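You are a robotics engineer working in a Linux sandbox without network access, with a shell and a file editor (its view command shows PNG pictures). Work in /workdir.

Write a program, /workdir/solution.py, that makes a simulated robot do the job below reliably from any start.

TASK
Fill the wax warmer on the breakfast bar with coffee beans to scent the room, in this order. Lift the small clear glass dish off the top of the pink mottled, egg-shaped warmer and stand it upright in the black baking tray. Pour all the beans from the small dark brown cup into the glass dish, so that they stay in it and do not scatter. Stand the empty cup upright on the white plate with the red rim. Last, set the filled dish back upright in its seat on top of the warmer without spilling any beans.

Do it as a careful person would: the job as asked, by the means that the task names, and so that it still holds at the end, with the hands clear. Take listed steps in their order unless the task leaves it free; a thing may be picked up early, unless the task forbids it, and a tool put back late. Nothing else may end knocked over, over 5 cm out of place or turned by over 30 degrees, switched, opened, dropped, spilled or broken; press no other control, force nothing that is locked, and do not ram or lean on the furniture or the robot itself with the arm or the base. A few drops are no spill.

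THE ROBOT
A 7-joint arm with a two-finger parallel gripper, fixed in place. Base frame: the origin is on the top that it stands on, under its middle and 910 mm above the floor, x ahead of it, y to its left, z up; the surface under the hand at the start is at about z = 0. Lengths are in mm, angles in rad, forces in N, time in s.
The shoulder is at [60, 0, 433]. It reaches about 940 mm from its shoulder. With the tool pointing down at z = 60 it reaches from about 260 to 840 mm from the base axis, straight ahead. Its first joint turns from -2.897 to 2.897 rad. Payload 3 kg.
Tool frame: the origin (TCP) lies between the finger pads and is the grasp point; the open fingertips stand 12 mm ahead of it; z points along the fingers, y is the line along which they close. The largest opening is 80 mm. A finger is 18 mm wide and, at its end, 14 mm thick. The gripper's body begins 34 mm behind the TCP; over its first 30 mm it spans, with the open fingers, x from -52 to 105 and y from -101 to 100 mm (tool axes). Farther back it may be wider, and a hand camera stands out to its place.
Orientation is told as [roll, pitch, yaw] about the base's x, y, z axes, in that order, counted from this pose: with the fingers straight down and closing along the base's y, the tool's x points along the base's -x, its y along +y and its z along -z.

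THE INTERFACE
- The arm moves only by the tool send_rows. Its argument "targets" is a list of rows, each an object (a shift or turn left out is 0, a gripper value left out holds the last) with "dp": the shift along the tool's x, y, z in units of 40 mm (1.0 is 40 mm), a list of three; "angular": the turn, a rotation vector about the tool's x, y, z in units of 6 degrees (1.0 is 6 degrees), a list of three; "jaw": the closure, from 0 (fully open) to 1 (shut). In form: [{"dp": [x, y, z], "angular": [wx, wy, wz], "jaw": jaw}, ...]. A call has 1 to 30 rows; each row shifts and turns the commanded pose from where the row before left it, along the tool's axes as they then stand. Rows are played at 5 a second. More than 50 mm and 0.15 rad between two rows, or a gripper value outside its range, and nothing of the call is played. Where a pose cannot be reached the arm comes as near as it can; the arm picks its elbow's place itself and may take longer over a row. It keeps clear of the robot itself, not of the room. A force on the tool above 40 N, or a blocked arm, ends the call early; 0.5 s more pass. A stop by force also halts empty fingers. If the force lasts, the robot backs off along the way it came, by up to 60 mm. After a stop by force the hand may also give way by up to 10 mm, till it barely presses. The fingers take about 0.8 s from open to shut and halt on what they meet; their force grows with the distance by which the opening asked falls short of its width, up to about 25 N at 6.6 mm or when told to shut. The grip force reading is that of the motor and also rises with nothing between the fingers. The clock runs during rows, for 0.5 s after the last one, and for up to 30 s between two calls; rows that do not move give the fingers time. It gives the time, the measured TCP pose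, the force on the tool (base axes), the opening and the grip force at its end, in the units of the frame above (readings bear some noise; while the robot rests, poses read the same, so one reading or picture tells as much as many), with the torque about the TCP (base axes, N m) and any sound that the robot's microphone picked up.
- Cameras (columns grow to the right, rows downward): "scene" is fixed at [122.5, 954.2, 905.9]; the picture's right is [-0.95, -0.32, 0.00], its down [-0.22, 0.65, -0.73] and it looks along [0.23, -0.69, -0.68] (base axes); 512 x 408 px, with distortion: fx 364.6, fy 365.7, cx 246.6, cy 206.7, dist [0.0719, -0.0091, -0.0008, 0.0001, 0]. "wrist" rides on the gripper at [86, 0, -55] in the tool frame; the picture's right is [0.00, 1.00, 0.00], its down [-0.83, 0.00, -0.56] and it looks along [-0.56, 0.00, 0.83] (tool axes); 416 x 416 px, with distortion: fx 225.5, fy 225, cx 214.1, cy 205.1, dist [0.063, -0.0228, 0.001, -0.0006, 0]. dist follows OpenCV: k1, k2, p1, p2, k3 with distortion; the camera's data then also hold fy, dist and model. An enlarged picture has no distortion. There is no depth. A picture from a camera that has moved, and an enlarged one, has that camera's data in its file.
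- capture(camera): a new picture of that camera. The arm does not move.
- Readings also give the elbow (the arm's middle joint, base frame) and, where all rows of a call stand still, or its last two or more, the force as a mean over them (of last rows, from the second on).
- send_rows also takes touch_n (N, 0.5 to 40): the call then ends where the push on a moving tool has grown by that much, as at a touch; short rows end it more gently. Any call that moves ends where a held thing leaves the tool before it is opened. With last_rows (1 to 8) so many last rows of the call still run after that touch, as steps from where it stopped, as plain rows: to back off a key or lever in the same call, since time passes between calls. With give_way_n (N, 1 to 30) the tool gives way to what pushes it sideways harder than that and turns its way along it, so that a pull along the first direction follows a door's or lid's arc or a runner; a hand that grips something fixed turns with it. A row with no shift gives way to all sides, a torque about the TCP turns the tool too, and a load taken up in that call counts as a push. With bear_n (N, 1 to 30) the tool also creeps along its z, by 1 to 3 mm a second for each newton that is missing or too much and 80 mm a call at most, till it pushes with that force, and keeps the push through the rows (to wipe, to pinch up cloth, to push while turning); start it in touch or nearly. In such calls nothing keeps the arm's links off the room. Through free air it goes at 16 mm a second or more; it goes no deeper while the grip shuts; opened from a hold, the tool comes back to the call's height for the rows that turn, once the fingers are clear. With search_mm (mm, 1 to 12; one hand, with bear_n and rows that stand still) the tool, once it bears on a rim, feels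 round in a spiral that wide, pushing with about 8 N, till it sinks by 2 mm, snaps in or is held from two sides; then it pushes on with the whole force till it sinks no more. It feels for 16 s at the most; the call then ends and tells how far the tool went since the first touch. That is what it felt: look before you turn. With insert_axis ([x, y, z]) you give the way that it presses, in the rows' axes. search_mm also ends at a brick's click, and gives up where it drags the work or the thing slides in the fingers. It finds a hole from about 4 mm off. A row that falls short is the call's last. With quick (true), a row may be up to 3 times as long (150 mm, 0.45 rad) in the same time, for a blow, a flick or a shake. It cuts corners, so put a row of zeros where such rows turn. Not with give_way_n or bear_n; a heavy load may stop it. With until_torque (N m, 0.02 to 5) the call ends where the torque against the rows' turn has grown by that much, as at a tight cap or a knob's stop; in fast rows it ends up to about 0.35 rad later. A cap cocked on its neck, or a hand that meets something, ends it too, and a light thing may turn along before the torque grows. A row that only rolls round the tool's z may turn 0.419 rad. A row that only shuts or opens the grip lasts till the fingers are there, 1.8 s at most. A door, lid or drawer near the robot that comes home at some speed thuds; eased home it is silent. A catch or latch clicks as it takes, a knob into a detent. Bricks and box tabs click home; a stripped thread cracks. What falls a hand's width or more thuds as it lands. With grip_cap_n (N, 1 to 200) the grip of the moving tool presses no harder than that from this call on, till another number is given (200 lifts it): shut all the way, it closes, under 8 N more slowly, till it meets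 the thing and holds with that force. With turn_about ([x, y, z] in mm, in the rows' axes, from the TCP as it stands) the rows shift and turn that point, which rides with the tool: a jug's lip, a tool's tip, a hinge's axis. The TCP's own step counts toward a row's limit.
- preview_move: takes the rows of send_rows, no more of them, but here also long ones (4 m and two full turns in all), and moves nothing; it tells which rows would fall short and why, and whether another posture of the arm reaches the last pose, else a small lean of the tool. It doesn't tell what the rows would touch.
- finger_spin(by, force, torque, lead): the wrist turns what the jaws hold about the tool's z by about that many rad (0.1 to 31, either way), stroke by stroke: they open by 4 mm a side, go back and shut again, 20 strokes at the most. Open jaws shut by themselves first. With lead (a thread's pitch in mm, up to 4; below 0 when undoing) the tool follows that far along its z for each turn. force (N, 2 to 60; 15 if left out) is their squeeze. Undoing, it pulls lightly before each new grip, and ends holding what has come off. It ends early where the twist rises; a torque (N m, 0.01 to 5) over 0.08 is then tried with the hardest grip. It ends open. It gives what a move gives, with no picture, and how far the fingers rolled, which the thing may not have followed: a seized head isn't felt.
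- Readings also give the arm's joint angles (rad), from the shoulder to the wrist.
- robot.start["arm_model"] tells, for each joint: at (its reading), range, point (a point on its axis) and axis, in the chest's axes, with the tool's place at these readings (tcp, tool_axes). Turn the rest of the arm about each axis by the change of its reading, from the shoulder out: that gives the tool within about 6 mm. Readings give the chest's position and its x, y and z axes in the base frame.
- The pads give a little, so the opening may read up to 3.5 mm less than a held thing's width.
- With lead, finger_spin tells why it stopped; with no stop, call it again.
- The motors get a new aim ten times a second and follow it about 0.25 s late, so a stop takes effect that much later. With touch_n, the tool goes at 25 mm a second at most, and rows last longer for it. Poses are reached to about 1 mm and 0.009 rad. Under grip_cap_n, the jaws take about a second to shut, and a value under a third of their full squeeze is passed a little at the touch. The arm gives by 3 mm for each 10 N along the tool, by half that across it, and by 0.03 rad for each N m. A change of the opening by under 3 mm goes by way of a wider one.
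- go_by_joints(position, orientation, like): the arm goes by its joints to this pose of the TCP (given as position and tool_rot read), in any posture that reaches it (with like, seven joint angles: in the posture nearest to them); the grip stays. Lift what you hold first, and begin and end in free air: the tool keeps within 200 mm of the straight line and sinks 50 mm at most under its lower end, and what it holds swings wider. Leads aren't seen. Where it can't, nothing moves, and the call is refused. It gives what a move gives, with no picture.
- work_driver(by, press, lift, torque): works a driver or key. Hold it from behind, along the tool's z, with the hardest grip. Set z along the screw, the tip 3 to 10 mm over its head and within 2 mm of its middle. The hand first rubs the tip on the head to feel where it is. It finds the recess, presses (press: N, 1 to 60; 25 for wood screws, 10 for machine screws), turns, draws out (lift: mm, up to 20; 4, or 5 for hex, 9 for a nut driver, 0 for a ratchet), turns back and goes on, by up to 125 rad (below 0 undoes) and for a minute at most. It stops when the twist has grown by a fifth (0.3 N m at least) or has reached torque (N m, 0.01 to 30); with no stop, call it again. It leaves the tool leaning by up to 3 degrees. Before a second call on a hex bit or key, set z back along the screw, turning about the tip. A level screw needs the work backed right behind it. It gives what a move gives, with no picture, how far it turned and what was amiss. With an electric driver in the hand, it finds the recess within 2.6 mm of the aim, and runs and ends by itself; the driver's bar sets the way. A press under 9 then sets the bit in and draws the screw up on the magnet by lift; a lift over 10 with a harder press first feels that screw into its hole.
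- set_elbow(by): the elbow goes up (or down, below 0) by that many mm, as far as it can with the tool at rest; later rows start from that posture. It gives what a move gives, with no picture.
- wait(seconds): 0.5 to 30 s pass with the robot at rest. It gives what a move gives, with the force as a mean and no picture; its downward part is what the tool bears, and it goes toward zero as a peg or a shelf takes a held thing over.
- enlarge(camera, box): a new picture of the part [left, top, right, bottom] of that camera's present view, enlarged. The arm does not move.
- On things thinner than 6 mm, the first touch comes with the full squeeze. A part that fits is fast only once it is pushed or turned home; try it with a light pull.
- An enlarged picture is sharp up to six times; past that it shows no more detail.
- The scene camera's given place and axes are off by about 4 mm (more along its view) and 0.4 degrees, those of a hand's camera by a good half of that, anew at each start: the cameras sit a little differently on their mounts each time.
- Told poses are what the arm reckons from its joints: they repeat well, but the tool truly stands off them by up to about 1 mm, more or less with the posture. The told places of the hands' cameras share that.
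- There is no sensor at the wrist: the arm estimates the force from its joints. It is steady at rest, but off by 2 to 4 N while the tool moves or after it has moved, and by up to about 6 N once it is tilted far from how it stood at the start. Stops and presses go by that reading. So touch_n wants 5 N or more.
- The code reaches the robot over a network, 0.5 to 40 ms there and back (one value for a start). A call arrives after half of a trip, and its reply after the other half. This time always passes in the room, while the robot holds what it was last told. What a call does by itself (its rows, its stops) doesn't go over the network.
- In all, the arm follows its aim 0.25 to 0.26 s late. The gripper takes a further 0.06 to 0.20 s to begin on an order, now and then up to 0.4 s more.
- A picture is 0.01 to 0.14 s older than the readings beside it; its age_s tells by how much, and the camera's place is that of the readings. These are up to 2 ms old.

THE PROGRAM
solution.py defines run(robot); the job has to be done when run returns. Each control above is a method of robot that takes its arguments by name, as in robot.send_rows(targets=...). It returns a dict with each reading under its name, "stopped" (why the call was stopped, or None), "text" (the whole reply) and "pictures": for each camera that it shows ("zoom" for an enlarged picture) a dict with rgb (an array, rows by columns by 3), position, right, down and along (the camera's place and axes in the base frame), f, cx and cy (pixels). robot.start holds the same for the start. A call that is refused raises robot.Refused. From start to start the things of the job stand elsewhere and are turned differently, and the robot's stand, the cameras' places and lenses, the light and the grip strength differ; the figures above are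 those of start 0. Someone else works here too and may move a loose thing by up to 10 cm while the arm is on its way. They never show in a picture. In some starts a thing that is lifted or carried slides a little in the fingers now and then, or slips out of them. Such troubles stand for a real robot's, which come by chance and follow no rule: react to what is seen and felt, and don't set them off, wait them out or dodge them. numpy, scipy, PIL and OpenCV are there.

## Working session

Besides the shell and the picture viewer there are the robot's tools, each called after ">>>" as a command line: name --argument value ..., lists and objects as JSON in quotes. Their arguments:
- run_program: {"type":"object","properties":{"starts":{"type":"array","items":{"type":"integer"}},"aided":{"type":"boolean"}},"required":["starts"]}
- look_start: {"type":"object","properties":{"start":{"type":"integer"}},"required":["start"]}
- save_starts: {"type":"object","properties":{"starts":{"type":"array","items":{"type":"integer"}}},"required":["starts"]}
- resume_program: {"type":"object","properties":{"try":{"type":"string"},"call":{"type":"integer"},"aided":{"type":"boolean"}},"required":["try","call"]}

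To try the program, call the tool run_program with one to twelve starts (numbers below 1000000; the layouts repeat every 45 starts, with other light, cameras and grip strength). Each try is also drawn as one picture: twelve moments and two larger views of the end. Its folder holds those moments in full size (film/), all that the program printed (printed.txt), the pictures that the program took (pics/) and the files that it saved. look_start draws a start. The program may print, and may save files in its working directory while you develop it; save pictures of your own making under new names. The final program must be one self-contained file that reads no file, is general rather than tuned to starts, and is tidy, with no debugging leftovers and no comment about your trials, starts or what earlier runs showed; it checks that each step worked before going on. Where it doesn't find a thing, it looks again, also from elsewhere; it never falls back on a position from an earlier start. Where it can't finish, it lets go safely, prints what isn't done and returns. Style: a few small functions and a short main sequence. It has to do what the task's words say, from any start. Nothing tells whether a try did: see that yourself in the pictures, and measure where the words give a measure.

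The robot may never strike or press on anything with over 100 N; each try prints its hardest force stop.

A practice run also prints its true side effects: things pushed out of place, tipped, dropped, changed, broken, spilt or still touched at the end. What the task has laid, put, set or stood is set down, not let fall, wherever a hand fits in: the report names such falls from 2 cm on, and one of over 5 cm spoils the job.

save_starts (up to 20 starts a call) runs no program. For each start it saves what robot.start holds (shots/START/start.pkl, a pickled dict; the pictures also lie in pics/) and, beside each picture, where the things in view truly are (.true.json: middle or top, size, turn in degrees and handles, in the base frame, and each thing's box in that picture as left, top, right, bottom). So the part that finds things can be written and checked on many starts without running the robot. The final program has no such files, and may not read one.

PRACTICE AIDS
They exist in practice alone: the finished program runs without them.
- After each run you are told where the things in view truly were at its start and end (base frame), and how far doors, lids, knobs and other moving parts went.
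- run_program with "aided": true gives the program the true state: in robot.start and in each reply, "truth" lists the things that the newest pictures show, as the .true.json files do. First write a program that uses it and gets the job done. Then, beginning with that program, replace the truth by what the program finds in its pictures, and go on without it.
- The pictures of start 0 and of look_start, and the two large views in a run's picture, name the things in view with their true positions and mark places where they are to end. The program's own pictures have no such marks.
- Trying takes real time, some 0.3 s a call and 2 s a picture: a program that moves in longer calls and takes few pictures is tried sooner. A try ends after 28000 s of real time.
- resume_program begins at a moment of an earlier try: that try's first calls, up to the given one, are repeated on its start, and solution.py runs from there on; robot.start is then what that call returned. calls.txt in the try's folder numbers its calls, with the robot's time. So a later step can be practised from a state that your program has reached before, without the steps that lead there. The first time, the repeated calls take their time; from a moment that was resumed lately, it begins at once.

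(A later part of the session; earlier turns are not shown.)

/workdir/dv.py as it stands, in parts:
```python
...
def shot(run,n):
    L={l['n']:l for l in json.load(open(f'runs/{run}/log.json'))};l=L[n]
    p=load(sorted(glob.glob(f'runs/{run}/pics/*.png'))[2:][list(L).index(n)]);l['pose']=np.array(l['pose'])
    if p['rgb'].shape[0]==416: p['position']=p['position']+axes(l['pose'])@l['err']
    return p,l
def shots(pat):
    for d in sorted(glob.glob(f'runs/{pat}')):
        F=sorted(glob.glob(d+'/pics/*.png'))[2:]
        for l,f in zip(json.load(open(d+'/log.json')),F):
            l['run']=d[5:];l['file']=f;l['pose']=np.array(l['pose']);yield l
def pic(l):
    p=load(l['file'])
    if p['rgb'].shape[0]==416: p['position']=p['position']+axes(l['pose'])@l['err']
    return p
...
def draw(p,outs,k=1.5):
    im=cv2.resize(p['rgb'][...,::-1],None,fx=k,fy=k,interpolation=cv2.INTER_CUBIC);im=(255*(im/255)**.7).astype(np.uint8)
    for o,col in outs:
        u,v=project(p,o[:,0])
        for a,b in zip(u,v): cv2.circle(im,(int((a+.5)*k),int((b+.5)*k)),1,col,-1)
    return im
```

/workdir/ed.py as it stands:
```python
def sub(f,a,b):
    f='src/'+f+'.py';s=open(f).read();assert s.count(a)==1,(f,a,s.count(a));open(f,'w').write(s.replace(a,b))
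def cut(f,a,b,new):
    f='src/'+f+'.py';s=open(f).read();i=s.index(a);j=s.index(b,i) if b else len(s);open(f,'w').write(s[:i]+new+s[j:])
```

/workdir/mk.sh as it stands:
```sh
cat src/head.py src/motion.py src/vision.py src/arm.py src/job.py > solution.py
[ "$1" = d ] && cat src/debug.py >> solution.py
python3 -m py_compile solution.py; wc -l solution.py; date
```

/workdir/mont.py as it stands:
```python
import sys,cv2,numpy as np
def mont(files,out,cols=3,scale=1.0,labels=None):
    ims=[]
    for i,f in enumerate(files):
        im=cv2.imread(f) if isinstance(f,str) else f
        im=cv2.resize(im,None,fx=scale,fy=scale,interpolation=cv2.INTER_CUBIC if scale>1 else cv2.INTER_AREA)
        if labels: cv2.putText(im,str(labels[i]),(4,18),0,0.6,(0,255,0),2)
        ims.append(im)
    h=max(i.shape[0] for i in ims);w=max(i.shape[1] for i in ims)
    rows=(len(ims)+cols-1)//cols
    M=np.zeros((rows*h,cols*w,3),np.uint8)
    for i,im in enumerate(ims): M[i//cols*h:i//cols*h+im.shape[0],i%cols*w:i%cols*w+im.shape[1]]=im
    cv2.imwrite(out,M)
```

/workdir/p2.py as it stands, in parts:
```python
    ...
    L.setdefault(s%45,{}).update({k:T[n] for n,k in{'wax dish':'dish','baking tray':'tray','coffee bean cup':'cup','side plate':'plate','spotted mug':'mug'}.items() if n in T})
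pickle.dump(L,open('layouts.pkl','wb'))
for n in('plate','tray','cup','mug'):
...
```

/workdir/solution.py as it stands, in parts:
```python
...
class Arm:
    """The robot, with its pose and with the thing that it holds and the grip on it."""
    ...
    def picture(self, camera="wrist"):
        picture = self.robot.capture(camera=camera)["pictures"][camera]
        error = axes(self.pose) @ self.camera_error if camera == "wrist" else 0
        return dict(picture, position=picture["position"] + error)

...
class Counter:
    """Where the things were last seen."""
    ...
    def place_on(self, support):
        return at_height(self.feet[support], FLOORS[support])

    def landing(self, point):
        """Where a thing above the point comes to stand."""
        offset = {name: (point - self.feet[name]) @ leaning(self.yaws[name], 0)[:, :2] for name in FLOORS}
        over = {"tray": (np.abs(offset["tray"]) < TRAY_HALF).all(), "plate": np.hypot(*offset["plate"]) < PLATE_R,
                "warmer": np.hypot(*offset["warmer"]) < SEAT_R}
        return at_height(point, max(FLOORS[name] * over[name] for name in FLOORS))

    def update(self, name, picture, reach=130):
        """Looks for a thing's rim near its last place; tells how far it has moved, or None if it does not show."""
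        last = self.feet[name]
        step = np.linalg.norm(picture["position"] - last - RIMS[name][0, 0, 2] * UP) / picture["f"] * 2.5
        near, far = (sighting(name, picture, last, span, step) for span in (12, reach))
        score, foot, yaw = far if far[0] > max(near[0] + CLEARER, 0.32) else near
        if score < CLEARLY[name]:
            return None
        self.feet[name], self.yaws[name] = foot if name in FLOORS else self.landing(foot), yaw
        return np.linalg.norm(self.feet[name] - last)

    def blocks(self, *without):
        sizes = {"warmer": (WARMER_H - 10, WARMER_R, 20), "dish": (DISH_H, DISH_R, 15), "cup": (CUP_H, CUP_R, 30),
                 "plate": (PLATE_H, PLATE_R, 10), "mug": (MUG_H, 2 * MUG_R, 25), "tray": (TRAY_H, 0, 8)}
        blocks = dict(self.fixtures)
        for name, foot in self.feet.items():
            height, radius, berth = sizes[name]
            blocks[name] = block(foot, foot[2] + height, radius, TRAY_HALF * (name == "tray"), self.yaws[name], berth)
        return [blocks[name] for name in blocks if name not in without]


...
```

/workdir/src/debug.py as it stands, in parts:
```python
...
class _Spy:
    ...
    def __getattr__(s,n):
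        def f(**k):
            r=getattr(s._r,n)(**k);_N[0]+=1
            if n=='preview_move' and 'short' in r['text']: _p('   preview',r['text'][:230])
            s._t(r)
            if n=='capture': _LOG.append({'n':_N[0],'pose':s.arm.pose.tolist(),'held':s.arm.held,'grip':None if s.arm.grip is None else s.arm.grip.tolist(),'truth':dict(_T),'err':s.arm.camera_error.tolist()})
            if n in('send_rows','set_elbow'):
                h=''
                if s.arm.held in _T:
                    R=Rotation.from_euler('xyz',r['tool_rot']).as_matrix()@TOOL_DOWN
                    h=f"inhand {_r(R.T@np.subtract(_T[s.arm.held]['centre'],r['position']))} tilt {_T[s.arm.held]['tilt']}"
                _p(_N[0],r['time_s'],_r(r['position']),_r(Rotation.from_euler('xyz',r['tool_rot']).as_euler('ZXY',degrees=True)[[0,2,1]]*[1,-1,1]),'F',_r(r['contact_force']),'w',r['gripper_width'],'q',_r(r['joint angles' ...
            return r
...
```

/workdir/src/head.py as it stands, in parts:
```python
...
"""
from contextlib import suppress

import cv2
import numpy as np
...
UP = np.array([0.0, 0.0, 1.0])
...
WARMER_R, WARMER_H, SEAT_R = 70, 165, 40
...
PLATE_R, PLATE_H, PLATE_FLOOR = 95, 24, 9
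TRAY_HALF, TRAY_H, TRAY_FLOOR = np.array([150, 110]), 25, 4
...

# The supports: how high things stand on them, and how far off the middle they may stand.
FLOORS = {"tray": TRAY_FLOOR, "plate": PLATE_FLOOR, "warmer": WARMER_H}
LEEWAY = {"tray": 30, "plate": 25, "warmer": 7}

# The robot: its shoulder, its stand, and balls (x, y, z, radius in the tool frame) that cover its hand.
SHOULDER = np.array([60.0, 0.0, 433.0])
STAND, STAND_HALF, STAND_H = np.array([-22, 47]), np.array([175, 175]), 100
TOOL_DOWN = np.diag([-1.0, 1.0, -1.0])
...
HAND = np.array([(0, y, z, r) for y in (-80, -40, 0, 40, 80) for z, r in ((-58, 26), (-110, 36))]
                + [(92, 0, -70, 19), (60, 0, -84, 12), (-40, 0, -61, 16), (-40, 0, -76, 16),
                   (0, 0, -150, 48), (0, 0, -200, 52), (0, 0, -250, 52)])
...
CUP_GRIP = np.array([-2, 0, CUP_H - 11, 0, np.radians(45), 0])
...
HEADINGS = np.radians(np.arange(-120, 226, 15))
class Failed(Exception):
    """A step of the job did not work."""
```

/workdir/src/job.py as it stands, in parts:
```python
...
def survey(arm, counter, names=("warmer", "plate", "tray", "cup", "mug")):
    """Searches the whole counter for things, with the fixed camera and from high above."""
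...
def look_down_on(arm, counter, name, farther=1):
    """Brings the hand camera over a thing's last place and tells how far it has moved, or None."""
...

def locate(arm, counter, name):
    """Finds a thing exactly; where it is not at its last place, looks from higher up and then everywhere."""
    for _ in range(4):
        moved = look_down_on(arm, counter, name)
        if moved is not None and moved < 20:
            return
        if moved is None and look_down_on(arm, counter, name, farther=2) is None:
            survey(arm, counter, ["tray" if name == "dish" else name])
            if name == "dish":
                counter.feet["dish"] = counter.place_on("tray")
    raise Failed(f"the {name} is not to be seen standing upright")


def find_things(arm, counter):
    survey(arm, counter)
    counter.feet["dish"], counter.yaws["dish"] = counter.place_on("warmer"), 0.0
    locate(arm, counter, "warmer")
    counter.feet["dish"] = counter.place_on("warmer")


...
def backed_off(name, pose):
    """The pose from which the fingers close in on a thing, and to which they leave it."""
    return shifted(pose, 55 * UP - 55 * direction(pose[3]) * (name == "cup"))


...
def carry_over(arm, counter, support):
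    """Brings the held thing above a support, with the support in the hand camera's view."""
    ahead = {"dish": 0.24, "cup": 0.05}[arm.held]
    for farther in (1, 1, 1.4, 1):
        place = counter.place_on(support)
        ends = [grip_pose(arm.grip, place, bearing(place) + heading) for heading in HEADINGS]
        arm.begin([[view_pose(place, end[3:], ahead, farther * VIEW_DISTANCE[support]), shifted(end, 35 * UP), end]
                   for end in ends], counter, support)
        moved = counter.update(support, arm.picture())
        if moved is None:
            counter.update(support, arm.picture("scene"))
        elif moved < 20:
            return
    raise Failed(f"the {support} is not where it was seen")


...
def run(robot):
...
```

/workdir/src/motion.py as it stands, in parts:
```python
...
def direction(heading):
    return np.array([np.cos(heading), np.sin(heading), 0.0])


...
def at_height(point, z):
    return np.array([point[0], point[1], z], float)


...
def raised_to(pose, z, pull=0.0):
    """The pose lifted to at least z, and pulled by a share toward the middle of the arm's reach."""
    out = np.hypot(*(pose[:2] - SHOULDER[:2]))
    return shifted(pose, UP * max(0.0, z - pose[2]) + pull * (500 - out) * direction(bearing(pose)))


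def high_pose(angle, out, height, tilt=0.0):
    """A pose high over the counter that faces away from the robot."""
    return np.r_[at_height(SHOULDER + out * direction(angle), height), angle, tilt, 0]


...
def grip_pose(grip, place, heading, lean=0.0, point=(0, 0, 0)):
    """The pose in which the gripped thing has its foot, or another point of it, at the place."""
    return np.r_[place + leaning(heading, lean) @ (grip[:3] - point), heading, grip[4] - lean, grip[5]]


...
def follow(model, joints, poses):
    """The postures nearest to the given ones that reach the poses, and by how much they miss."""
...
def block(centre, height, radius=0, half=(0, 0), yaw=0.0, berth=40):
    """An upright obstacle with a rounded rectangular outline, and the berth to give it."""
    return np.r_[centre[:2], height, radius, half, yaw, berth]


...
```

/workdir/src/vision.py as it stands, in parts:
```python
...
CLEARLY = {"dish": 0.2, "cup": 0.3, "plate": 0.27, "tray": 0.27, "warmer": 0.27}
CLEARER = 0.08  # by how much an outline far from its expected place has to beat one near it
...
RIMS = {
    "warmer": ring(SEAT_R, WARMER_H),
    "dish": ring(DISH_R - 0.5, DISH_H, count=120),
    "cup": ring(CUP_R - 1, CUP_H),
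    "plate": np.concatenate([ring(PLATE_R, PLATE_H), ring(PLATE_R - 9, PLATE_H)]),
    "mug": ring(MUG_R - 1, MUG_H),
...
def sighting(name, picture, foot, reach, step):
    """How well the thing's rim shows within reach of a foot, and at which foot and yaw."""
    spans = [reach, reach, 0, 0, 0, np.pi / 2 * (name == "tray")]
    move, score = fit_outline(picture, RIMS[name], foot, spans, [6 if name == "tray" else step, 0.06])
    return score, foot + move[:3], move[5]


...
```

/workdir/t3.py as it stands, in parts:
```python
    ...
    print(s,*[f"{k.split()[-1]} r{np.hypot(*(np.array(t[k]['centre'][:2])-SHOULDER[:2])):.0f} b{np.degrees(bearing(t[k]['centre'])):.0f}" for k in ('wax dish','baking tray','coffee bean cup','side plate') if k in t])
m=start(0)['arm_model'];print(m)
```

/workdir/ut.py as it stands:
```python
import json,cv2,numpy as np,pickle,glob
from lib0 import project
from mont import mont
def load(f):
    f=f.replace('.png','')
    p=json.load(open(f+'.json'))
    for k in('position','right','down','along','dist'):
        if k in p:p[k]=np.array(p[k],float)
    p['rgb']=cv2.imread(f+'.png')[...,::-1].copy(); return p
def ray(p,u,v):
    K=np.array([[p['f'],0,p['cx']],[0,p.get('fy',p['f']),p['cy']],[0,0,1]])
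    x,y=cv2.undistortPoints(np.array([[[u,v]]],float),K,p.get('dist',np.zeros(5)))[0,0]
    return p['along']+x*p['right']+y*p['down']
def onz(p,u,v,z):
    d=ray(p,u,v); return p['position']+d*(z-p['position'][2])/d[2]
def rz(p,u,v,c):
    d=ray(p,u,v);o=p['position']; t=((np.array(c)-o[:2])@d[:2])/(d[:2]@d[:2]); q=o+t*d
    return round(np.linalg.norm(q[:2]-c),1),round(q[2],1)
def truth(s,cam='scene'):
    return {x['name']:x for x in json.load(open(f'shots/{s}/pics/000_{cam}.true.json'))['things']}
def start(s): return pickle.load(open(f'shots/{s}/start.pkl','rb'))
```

View /workdir/v/g.png

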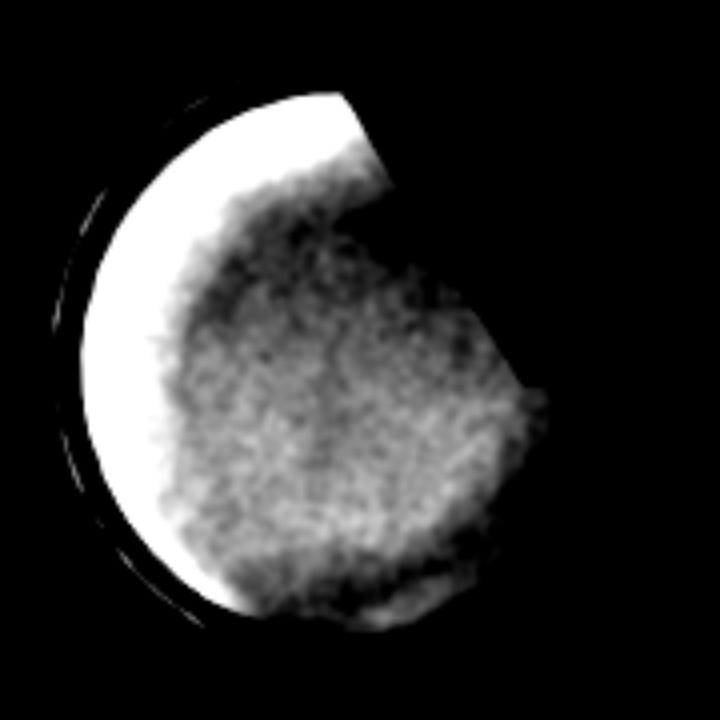

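```bash
cd /workdir && cat > e.py <<'E'
from ed import *
sub('arm','''        return at_height(self.feet[support], FLOORS[support])
''','''        """The middle of a support, or a little off it where the robot's stand overhangs the support."""
        middle = self.feet[support][:2]
        away = middle - np.clip(middle, STAND - STAND_HALF, STAND + STAND_HALF)
        gap = max(np.linalg.norm(away), 1)
        return at_height(middle + away / gap * np.clip(70 - gap, 0, 22), FLOORS[support])
''')
sub('head','"plate": 25, "warmer": 7','"plate": 15, "warmer": 7')
E
python3 e.py; cat > mock.py <<'E'
exec(open('dv.py').read())
import pickle,sys
L=pickle.load(open('layouts.pkl','rb'))
class Fake:
    class Refused(Exception): pass
    def __init__(s,st):
        s.start=st;s.m=st['arm_model'];s.q=np.array([st['joint angles']]);s.p=np.array(st['position'],float)
        s.R=Rotation.from_euler('xyz',st['tool_rot']).as_matrix()@TOOL_DOWN;s.w=80
    def pose(s): return np.r_[s.p,Rotation.from_matrix(s.R@TOOL_DOWN).as_euler('ZXY')[[0,2,1]]*[1,-1,1]]
    def rep(s,st=None): return {'position':s.p.copy(),'tool_rot':Rotation.from_matrix(s.R@TOOL_DOWN).as_euler('xyz'),'gripper_width':s.w,'joint angles':s.q[0].copy(),'stopped':st}
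    def send_rows(s,targets,touch_n=None):
        for t in targets:
            if 'jaw' in t: s.w=80*(1-t['jaw']) if t['jaw']<1 else (5 if s.w<40 else 69);continue
            s.p=s.p+s.R@t['dp']*40;s.R=s.R@Rotation.from_rotvec(np.array(t['angular'])*6,degrees=True).as_matrix()
            s.q,_=follow(s.m,s.q,s.pose()[None])
            if touch_n==5.5 and s.p[2]<s.z0-24: return s.rep('touch')
        s.z0=s.p[2];return s.rep()
    def set_elbow(s,by):
        for _ in range(6):
            s.q[0,2]*=0.75;s.q,_=follow(s.m,s.q,s.pose()[None])
        return s.rep()
    def preview_move(s,targets): return {'text':''}
C=[];rc=route_costs
def route_costs(*a):
    r=rc(*a);C.append((sys._getframe(2).f_code.co_name,round(float(r.min()),1)));return r
Arm.picture=lambda s,c=0:None;Arm.check_grip=lambda s:None;Counter.update=lambda *a:0
seen_ahead=holds_beans=lambda *a:True;hand_camera_error=lambda *a:np.zeros(3)
def search(n,p,t): return (T[n],Y[n]) if n in T else None
def wall_behind(w,p): return block(w+(GAP-40+200)*direction(Y['warmer']),2000,half=(200,300),yaw=Y['warmer'])
GAP=180
def setup(s,jit,seed):
    global T,Y
    rng=np.random.default_rng(seed*100+s)
    while 1:
        T={n:at_height(np.array(L[s][n]['centre'])+rng.uniform(-jit,jit,3),0) for n in('tray','plate','cup')};T['warmer']=at_height(L[s]['dish']['centre'],0)
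        Y={n:0. for n in T};Y['tray']=np.radians(L[s]['tray']['yaw']);Y['warmer']=np.radians(L[s]['dish']['yaw']+90)
        g=lambda n:np.hypot(*np.maximum(np.abs(T[n][:2]-STAND)-STAND_HALF,0))
        if not jit or(g('plate')>28 and g('tray')>60 and np.linalg.norm(T['cup']-T['warmer'])>130 and np.linalg.norm(T['cup']-T['tray'])>220): break
if __name__=='__main__':
    jit,seed=int(sys.argv[1]),int(sys.argv[2])
    for s in eval(sys.argv[3]):
        setup(s,jit,seed);C.clear();print(s,end=' ');run(Fake(start(s)));print('    ',[c for c in C if c[1]>2],flush=True)
E
export OMP_NUM_THREADS=1 OPENBLAS_NUM_THREADS=1; (timeout 560 python3 mock.py 0 0 "range(0,45,2)" > m0.txt 2>&1 &  timeout 560 python3 mock.py 0 0 "range(1,45,2)" > m1.txt 2>&1; wait); cat m0.txt m1.txt | sed 's/Done.*/ok/' | paste - - 
```

```text
0 ok	     []
2 ok	     []
4 ok	     []
6 ok	     []
8 ok	     []
10 ok	     []
12 ok	     []
14 ok	     []
16 ok	     []
18 ok	     []
20 ok	     []
22 ok	     []
24 ok	     []
26 ok	     [('carry_over', 2.4)]
28 ok	     []
30 ok	     [('carry_over', 2.4)]
32 ok	     [('line_up', 9.8)]
34 ok	     []
36 ok	     []
38 ok	     []
40 ok	     []
42 ok	     []
44 ok	     [('carry_over', 2.7)]
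1 ok	     []
3 ok	     []
5 ok	     []
7 ok	     [('line_up', 2.2)]
9 ok	     []
11 ok	     []
13 ok	     []
15 ok	     [('reach_for', 3.5)]
17 ok	     []
19 ok	     []
21 ok	     []
23 ok	     []
25 ok	     []
27 ok	     []
29 ok	     []
31 ok	     []
33 ok	     []
35 ok	     []
37 ok	     []
39 ok	     []
41 ok	     []
43 ok	     []
```

```bash
cd /workdir && cat > e.py <<'E'
from ed import *
sub('arm','''        """The middle of a support, or a little off it where the robot's stand overhangs the support."""
        middle = self.feet[support][:2]
''','''        """The middle of a support, or a little off it where the robot's stand is in the way."""
        middle, (wanted, most) = self.feet[support][:2], CLEAR_OF_STAND[support]
''')
sub('arm','np.clip(70 - gap, 0, 22)','np.clip(wanted - gap, 0, most)')
cut('head','# The supports:','# The robot:','''# The supports: how high things stand on them, how far from their place they may stand, and
# the gap that this place should keep to the robot's stand, with how far it may shift for that.
FLOORS = {"tray": TRAY_FLOOR, "plate": PLATE_FLOOR, "warmer": WARMER_H}
LEEWAY = {"tray": 30, "plate": 15, "warmer": 7}
CLEAR_OF_STAND = {"tray": (130, 35), "plate": (70, 22), "warmer": (0, 0)}

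''')
E
python3 e.py; export OMP_NUM_THREADS=1 OPENBLAS_NUM_THREADS=1; python3 mock.py 0 0 "(32,7,33)"; (timeout 500 python3 mock.py 60 1 "range(0,45,2)" > m0.txt 2>&1 &  timeout 500 python3 mock.py 60 1 "range(1,45,2)" > m1.txt 2>&1; wait); cat m0.txt m1.txt | sed 's/Done.*/ok/' | tr '\n' ' ' | sed 's/ \+\[\]//g'
```

```text
32 Done: the filled dish sits on the warmer and the empty cup stands on the plate.
     []
7 Done: the filled dish sits on the warmer and the empty cup stands on the plate.
     []
33 Done: the filled dish sits on the warmer and the empty cup stands on the plate.
     []
0 ok 2 ok      [('line_up', 2.1)] 4 ok 6 ok 8 ok 10 ok 12 ok 14 ok 16 ok 18 ok 20 ok 22 ok 24 ok 26 ok 28 ok 30 ok      [('carry_over', 2.3)] 32 ok 34 ok 36 ok 38 ok 40 ok 42 ok 44 ok      [('carry_over', 2.7)] 1 ok 3 ok 5 ok 7 ok 9 ok      [('carry_over', 2.1)] 11 ok 13 ok 15 Trouble: the arm has no clear way. Trouble: the arm has no clear way. Trouble: the arm has no clear way. Trouble: the arm has no clear way. Trouble: the arm has no clear way. Not done: pour the beans into the dish; stand the cup on the plate; set the dish back on the warmer; draw the hand clear.      [('reach_for', 14.6), ('reach_for', 14.6), ('reach_for', 14.6), ('reach_for', 14.6), ('reach_for', 14.6)] 17 ok 19 ok 21 ok 23 ok 25 ok 27 ok 29 ok 31 ok 33 ok 35 ok 37 ok 39 ok 41 ok 43 ok 
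```

```bash
cd /workdir && cat > p3.py <<'E'
__name__='x';exec(open('mock.py').read())
setup(15,0,1);print({n:T[n].round() for n in T},Y)
setup(15,60,1);print({n:T[n].round() for n in T})
print(sorted([(int(np.hypot(L[s]['cup']['centre'][0]-60,L[s]['cup']['centre'][1])),s) for s in L])[::-1][:10])
print(sorted([(int(np.linalg.norm(np.subtract(L[s]['cup']['centre'],L[s]['dish']['centre'])[:2])),s) for s in L])[:10])
st=start(0);m=st['arm_model'];print(m['range'])
c=Counter();w=[(HAND,c.blocks())]
for r in(300,400,500,600,700,750,800,830,860,900):
    f=np.array([60+r,0,0.]);out=[]
    R=np.array([[high_pose(0,400,400),raised_to(backed_off('cup',grip_pose(CUP_GRIP,f,h)),270),backed_off('cup',grip_pose(CUP_GRIP,f,h)),grip_pose(CUP_GRIP,f,h)] for h in HEADINGS])
    k=route_costs(m,follow(m,follow(m,np.array([st['joint angles']]),R[:1,0])[0],R[:1,0])[0][0],R,[w]*3)
    print(r,{int(round(np.degrees(h))):round(float(x),1) for h,x in zip(HEADINGS,k) if x<10})
E
python3 p3.py
```

```text
{'tray': array([493., 344.,   0.]), 'plate': array([257., 139.,   0.]), 'cup': array([897., 210.,   0.]), 'warmer': array([750., 552.,   0.])} {'tray': np.float64(0.9424777960769379), 'plate': 0.0, 'cup': 0.0, 'warmer': np.float64(0.7853981633974483)}
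{'tray': array([517., 356.,   0.]), 'plate': array([296.,  79.,   0.]), 'cup': array([912., 199.,   0.]), 'warmer': array([750., 552.,   0.])}
[(862, 15), (749, 19), (748, 40), (736, 20), (735, 17), (731, 29), (702, 27), (672, 30), (670, 22), (653, 43)]
[(143, 29), (230, 19), (245, 5), (266, 6), (267, 16), (267, 40), (278, 1), (282, 38), (307, 30), (310, 27)]
[[-2.86234, 2.86234], [-1.72788, 1.72788], [-2.86234, 2.86234], [0.10472, 3.03687], [-2.86234, 2.86234], [-0.57596, 3.12414], [-3.64774, 2.07694]]Traceback (most recent call last):
  File "/workdir/p3.py", line 11, in <module>
    k=route_costs(m,follow(m,follow(m,np.array([st['joint angles']]),R[:1,0])[0],R[:1,0])[0][0],R,[w]*3)
  File "<string>", line 25, in route_costs
ValueError: call stack is not deep enough
```

```bash
cd /workdir && sed -i 's/k=route_costs/k=rc/' p3.py && python3 p3.py | tail -10
```

```text
300 {75: 3.6, 90: 3.2, 105: 2.9, 120: 0.8, 135: 1.0, 150: 1.1, 165: 1.3, 180: 1.6, 195: 1.8, 210: 2.0, 225: 2.0}
400 {-60: 5.4, 45: 8.1, 60: 2.6, 75: 2.3, 90: 0.4, 105: 0.3, 120: 0.2, 135: 0.2, 150: 0.3, 165: 0.4, 180: 0.8, 195: 1.2, 210: 1.7, 225: 2.6}
500 {-45: 4.9, 45: 2.8, 60: 0.3, 75: 0.2, 90: 0.2, 105: 0.2, 120: 0.2, 135: 0.2, 150: 0.2, 165: 0.2, 180: 0.3, 195: 0.9, 210: 2.1, 225: 3.4}
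600 {15: 0.9, 30: 0.2, 45: 0.1, 60: 0.1, 75: 0.1, 90: 0.1, 105: 0.1, 120: 0.1, 135: 0.6}
700 {15: 0.4, 30: 0.1, 45: 0.1, 60: 0.1, 75: 0.1, 90: 0.1, 105: 1.6}
750 {-15: 2.4, 0: 2.6, 15: 1.9, 30: 0.1, 45: 0.1, 60: 0.1, 75: 0.1, 90: 1.8}
800 {-75: 9.2, -60: 2.4, -45: 2.3, -30: 2.5, -15: 0.8, 0: 1.4, 15: 0.8, 30: 0.2, 45: 0.1, 60: 0.6, 75: 8.9}
830 {-60: 7.3, -45: 1.2, -30: 0.6, -15: 0.6, 0: 0.8, 15: 0.6, 30: 0.6, 45: 1.2, 60: 7.0}
860 {-30: 3.2, -15: 2.6, 0: 2.5, 15: 2.6, 30: 3.2}
900 {}
```

```bash
cd /workdir && cat > p3.py <<'E'
__name__='x';exec(open('mock.py').read())
st=start(0);m=st['arm_model']
c=Counter();w=[(HAND,c.blocks())]
for t in(45,52):
  G=CUP_GRIP.copy();G[4]=np.radians(t)
  for r in(855,862,866,870,874,878,882,886,890):
    f=np.array([60+r,0,0.]);out=[]
    R=np.array([[high_pose(0,400,400),raised_to(backed_off('cup',grip_pose(G,f,h)),270),backed_off('cup',grip_pose(G,f,h)),grip_pose(G,f,h)] for h in HEADINGS])
    k=rc(m,follow(m,follow(m,np.array([st['joint angles']]),R[:1,0])[0],R[:1,0])[0][0],R,[w]*3)
    print(t,r,{int(round(np.degrees(h))):round(float(x),1) for h,x in zip(HEADINGS,k) if x<20})
E
python3 p3.py; grep -A8 "@ahead cup" runs/009_start15/dbg.txt | cut -c1-200; for s in 15 60; do python3 -c "
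from ut import *
import os
print(start($s)['chest position'] if os.path.exists('shots/$s') else '')"; done;  python3 -c "
from ut import *
print({tuple(np.round(start(s)['chest position'])) for s in range(60)})"
```

```text
45 855 {-45: 10.5, -30: 2.5, -15: 2.0, 0: 1.9, 15: 2.0, 30: 2.5, 45: 10.1}
45 862 {-30: 3.7, -15: 2.9, 0: 2.8, 15: 2.9, 30: 3.6}
45 866 {-30: 6.2, -15: 3.6, 0: 3.5, 15: 3.6, 30: 5.9}
45 870 {-30: 13.1, -15: 5.3, 0: 4.9, 15: 5.1, 30: 12.6}
45 874 {-15: 11.3, 0: 10.4, 15: 11.0, 30: 19.9}
45 878 {-15: 18.5, 15: 19.4}
45 882 {}
45 886 {}
45 890 {}
52 855 {-45: 7.5, -30: 2.7, -15: 2.7, 0: 2.7, 15: 2.7, 30: 2.6, 45: 7.0}
52 862 {-30: 3.7, -15: 3.5, 0: 3.8, 15: 3.6, 30: 3.6, 45: 19.5}
52 866 {-30: 5.0, -15: 4.3, 0: 4.9, 15: 4.3, 30: 4.7}
52 870 {-30: 10.1, -15: 6.2, 15: 6.0, 30: 9.3}
52 874 {-30: 17.1, 30: 16.4}
52 878 {}
52 882 {}
52 886 {}
52 890 {}
   @ahead cup pic 71 True 0.42 [4.2, -0.4] err [-0.6, 0.3]
72 108.5 [895, 209, 64] [29, 45, 0] F [-2, -3, -1] w 79.9 q [0.2, 1.6, 0.2, 0.7, 0.6, 0.2, -0.9]   
73 110.0 [895, 209, 64] [29, 45, 0] F [-1, -2, 0] w 70.9 q [0.2, 1.6, 0.2, 0.7, 0.6, 0.2, -0.9]   
74 111.9 [895, 209, 102] [29, 45, 0] F [1, -1, -3] w 70.9 q [0.2, 1.4, 0.2, 0.9, 0.6, 0.1, -1.0] inhand [17, 0, 20] tilt 0  
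   @grip cup pic 75 0.58 [-4.8, 0.0, 61.9] 45.4 err [1.5, 1.4, 1.6] lean 0.3 0
   cost 0.16 n 106
77 114.4 [895, 209, 270] [29, 45, 0] F [0, -2, -1] w 70.9 q [0.2, 1.0, 0.1, 1.3, 0.6, 0.2, -0.9] inhand [17, 0, 21] tilt 0  
78 120.9 [645, 405, 271] [129, -13, 0] F [1, 0, -2] w 70.7 q [0.6, 0.7, 0.0, 1.5, -0.3, 1.0, -1.4] inhand [17, 0, 20] tilt 58  
79 123.0 [610, 418, 269] [141, -19, 0] F [0, -1, -1] w 70.9 q [0.7, 0.6, -0.0, 1.7, -0.4, 0.9, -1.5] inhand [17, -1, 20] tilt 65  
[-0.0, 0.1, 432.9]

{(np.float64(-0.0), np.float64(-0.0), np.float64(433.0))}
```

```bash
cd /workdir && cat > e.py <<'E'
from ed import *
cut('arm','    def update(','    def blocks','''    def update(self, name, picture, reach=130, slack=0):
        """Looks for a thing's rim near its last place; tells how far it has moved, or None if it does not show."""
        last = self.feet[name]
        step = np.linalg.norm(picture["position"] - last - RIMS[name][0, 0, 2] * UP) / picture["f"] * 2.5
        near, far = (sighting(name, picture, last, span, step) for span in (12, reach))
        score, foot, yaw = far if far[0] > max(near[0] + CLEARER, 0.32) else near
        if score < CLEARLY[name]:
            return None
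        if np.linalg.norm(foot - last) >= slack:
            self.feet[name], self.yaws[name] = foot if name in FLOORS else self.landing(foot), yaw
        return np.linalg.norm(self.feet[name] - last)

''')
sub('job','''        moved = counter.update(support, arm.picture())
''','''        moved = counter.update(support, arm.picture(), slack=7)  # this slanting view is the less exact
''')
cut('job','def locate','def find_things','''def locate(arm, counter, name):
    """Finds a thing exactly; where it is not at its last place, looks from higher up and then elsewhere."""
    supports = cycle(["tray", "warmer"])
    for _ in range(5):
        moved = look_down_on(arm, counter, name)
        if moved is not None and moved < 20:
            return
        if moved is None and look_down_on(arm, counter, name, farther=2) is None:
            if name == "dish":  # glass does not show from afar
                locate(arm, counter, support := next(supports))
                counter.feet["dish"] = counter.place_on(support)
            else:
                survey(arm, counter, [name])
    raise Failed(f"the {name} is not to be seen standing upright")


''')
sub('head','from contextlib import suppress\n','from contextlib import suppress\nfrom itertools import cycle\n')
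E
python3 e.py; cat > b1.py <<'E'
exec(open('dv.py').read())
ims=[];lab=[]
for l in list(shots('013*'))+list(shots('014*')):
    if l['held']=='cup' and 'dish' in l['truth']:
        lean=np.degrees(l['grip'][4]-l['pose'][4])
        if lean>50:
            p=pic(l);f=foot(l,'dish');s,ft,_=sighting('dish',p,f,12,1.3)
            print(l['run'],l['n'],int(lean),round(s,2),(ft-f)[:2].round(1),'dist',int(np.linalg.norm(l['pose'][:3]-f-20*UP)),end=' | ' if lean>0 else '')
            if l['run'] in('013_start92','014_start94','013_start125'): ims.append(draw(p,[(RIMS['dish'][::3]+f,(0,255,0))],1));lab.append(int(lean))
            if lean>80: print()
mont(ims[:9],'v/g.png',3,1,lab)
E
python3 b1.py
```

```text
013_start107 76 65 0.36 [-1.   0.2] dist 104 | 013_start107 77 64 0.36 [-1.   0.2] dist 104 | 013_start107 80 92 0.15 [13.  -7.3] dist 71 | 
013_start107 85 63 0.37 [-1.   0.2] dist 103 | 013_start112 75 65 0.31 [1.5 0.5] dist 103 | 013_start112 76 68 0.31 [1.6 0.7] dist 103 | 013_start112 79 92 0.17 [  9.1 -12.3] dist 70 | 
013_start112 84 65 0.32 [1.5 0.8] dist 103 | 013_start113 71 64 0.36 [ 0.2 -1. ] dist 104 | 013_start113 72 64 0.36 [ 0.2 -0.8] dist 104 | 013_start113 75 92 0.16 [-0.6  7.6] dist 73 | 
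013_start113 80 64 0.36 [-0.3 -1. ] dist 104 | 013_start116 71 65 0.38 [1.3 0.2] dist 103 | 013_start116 72 65 0.39 [ 1.6 -0.2] dist 103 | 013_start116 75 91 0.14 [-12.4 -12.5] dist 73 | 
013_start116 80 65 0.38 [ 1.6 -0.6] dist 103 | 013_start118 71 65 0.34 [-2.1  0.8] dist 104 | 013_start118 72 67 0.34 [-1.6  0.8] dist 104 | 013_start118 75 91 0.17 [ 8.1 -7. ] dist 73 | 
013_start118 80 64 0.34 [-1.5  0.8] dist 104 | 013_start119 73 65 0.35 [1.3 0.8] dist 102 | 013_start119 74 68 0.34 [1.3 0.6] dist 102 | 013_start119 77 91 0.13 [-15.3   0.3] dist 71 | 
013_start119 82 68 0.36 [1.5 0.2] dist 102 | 013_start120 67 64 0.4 [-0.8  0.3] dist 104 | 013_start120 68 63 0.39 [-0.6  0.2] dist 104 | 013_start120 71 91 0.15 [-13.8  -9.4] dist 72 | 
013_start120 76 63 0.37 [-0.5  0.2] dist 104 | 013_start125 79 64 0.38 [-0.5  1.1] dist 106 | 013_start125 80 69 0.37 [-0.6  1. ] dist 106 | 013_start125 83 91 0.23 [11.9  2.8] dist 75 | 
013_start125 88 67 0.36 [-0.3  1. ] dist 106 | 013_start130 89 65 0.32 [-1.  -0.5] dist 102 | 013_start130 90 64 0.32 [-0.8 -0.3] dist 102 | 013_start130 93 91 0.19 [ 12.8 -13. ] dist 71 | 
013_start130 98 63 0.34 [-0.5  0. ] dist 102 | 013_start131 115 64 0.29 [ 1.5 -0.5] dist 104 | 013_start131 116 65 0.29 [ 1.3 -0.5] dist 104 | 013_start131 119 91 0.17 [-13.2  -1.9] dist 71 | 
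013_start131 124 63 0.26 [ 0.3 -2.1] dist 104 | 013_start92 77 65 0.39 [0.8 0.3] dist 105 | 013_start92 78 65 0.4 [0.8 0.5] dist 105 | 013_start92 81 91 0.22 [-12.7 -14. ] dist 71 | 
013_start92 86 65 0.39 [0.6 0.5] dist 105 | 013_start96 90 64 0.34 [-1.3  0.6] dist 105 | 013_start96 91 61 0.34 [-1.   0.3] dist 105 | 013_start96 94 91 0.18 [ 15.3 -15.1] dist 73 | 
013_start96 99 63 0.34 [-0.2  0. ] dist 105 | 014_start100 102 64 0.36 [-0.3  0.5] dist 105 | 014_start100 103 61 0.35 [-0.5  0.7] dist 105 | 014_start100 106 91 0.15 [ 11.2 -14.8] dist 72 | 
014_start100 111 63 0.36 [-0.2  0.7] dist 105 | 014_start101 70 65 0.36 [0.6 0.5] dist 105 | 014_start101 71 63 0.36 [0.8 0.5] dist 105 | 014_start101 74 92 0.09 [14.3 -3.1] dist 73 | 
014_start101 79 64 0.36 [0.3 0.5] dist 105 | 014_start102 71 65 0.39 [-0.6 -1.5] dist 108 | 014_start102 72 64 0.38 [-1.3 -0.3] dist 108 | 014_start102 75 91 0.16 [11.9 -1. ] dist 73 | 
014_start102 80 64 0.38 [-1.  -1.1] dist 108 | 014_start103 72 65 0.42 [-0.2 -0.2] dist 106 | 014_start103 73 61 0.42 [ 0.  -0.2] dist 106 | 014_start103 76 92 0.13 [  8.9 -11.4] dist 72 | 
014_start103 81 62 0.38 [0.2 0. ] dist 105 | 014_start104 68 64 0.39 [0.5 0.3] dist 105 | 014_start104 69 65 0.39 [0.5 0.2] dist 105 | 014_start104 72 91 0.14 [ 10.6 -12.8] dist 72 | 
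014_start104 77 65 0.4 [0.6 0.2] dist 104 | 014_start119 74 65 0.37 [ 0.2 -0.5] dist 106 | 014_start119 75 63 0.36 [ 0.3 -0.5] dist 106 | 014_start119 78 91 0.12 [-1.6  0.8] dist 72 | 
014_start119 83 63 0.34 [-0.2 -0.6] dist 106 | 014_start90 69 64 0.36 [-0.5  0.2] dist 103 | 014_start90 70 62 0.36 [-0.5  0.2] dist 103 | 014_start90 73 91 0.14 [ 1. -7.] dist 70 | 
014_start90 78 62 0.36 [-0.5  0. ] dist 104 | 014_start91 65 65 0.41 [1.1 0.7] dist 106 | 014_start91 66 66 0.4 [1.3 0.5] dist 106 | 014_start91 69 92 0.13 [ 14.3 -13.5] dist 73 | 
014_start91 74 64 0.43 [1.1 0. ] dist 106 | 014_start93 72 64 0.4 [-0.5  0.7] dist 105 | 014_start93 73 62 0.39 [-0.3  0.8] dist 105 | 014_start93 76 92 0.15 [ 12.4 -11.5] dist 73 | 
014_start93 81 63 0.39 [-0.5  1. ] dist 105 | 014_start94 76 64 0.31 [ 0.6 -1. ] dist 106 | 014_start94 77 64 0.31 [ 0.5 -0.6] dist 106 | 014_start94 80 92 0.16 [-4.9  7.5] dist 74 | 
014_start94 85 62 0.33 [ 0.2 -0.6] dist 107 | 014_start95 104 64 0.34 [-1.6  0.3] dist 104 | 014_start95 105 62 0.35 [-2.4  0.6] dist 104 | 014_start95 108 92 0.16 [ 10.2 -11.9] dist 71 | 
014_start95 113 62 0.35 [-1.   0.2] dist 105 | 014_start98 71 65 0.35 [-1.9 -0.5] dist 103 | 014_start98 72 69 0.35 [-1.3 -0.5] dist 103 | 014_start98 75 91 0.21 [14.1  6. ] dist 76 | 
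014_start98 80 68 0.36 [-0.8  0. ] dist 103 | 
```

View /workdir/v/g.png

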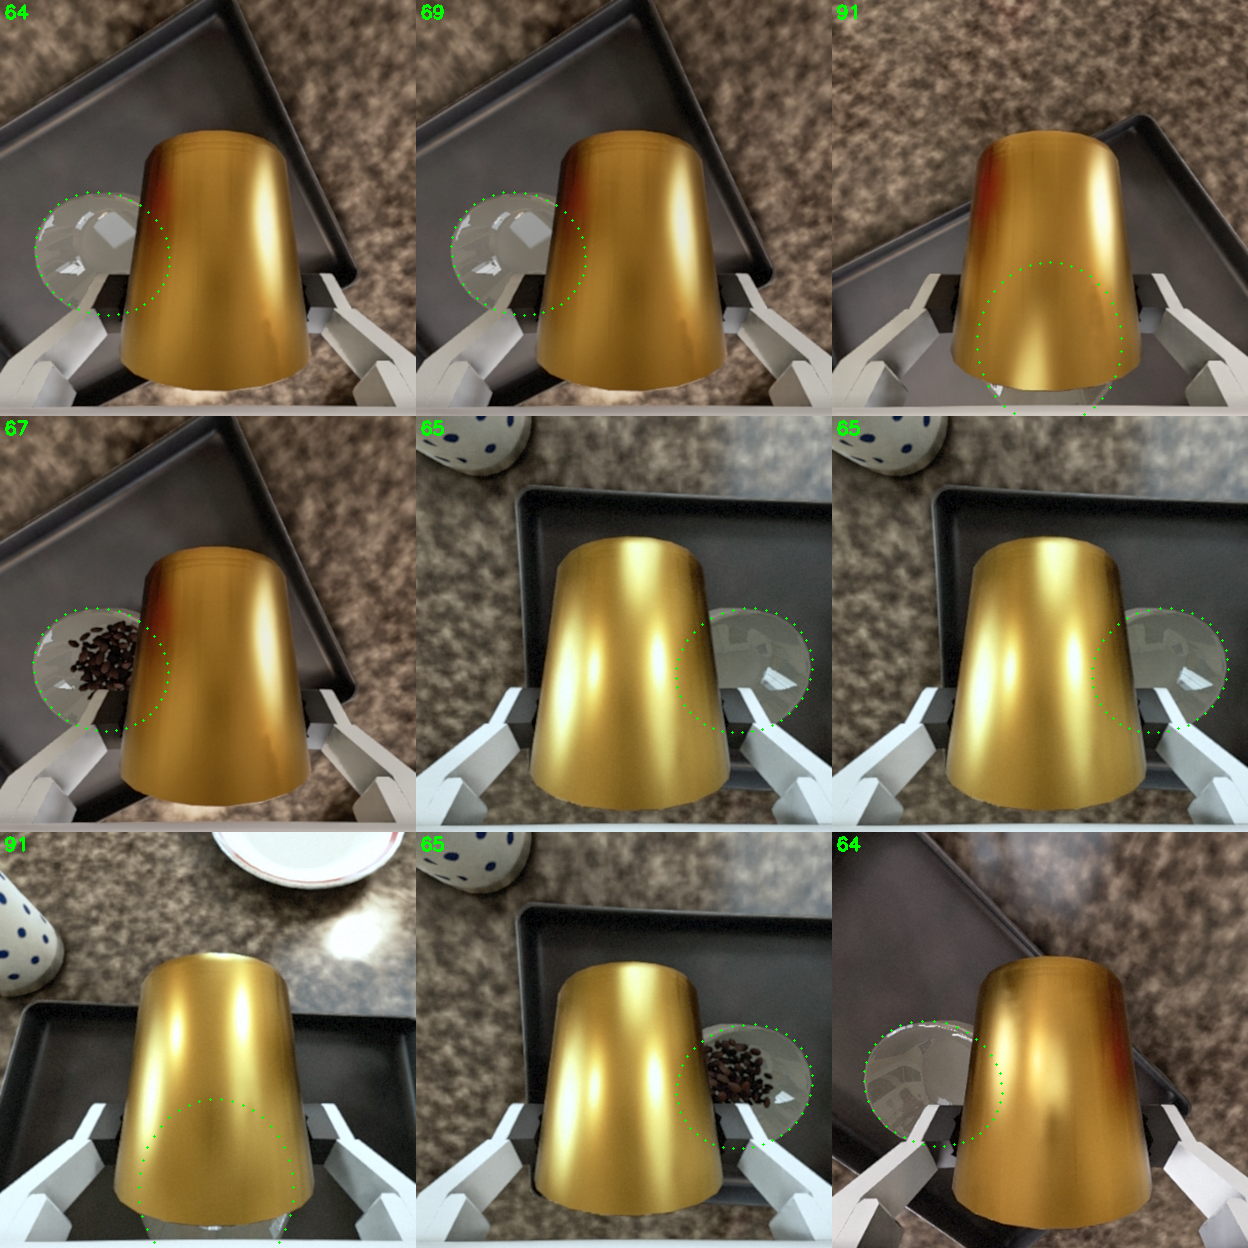

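```bash
cd /workdir && sed -i 's/Counter.update=lambda \*a:0/Counter.update=lambda *a,**k:0/' mock.py && python3 mock.py 0 0 "(1,)" && sh mk.sh d
```

```text
1 Done: the filled dish sits on the warmer and the empty cup stands on the plate.
     []
849 solution.py
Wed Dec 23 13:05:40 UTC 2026
```

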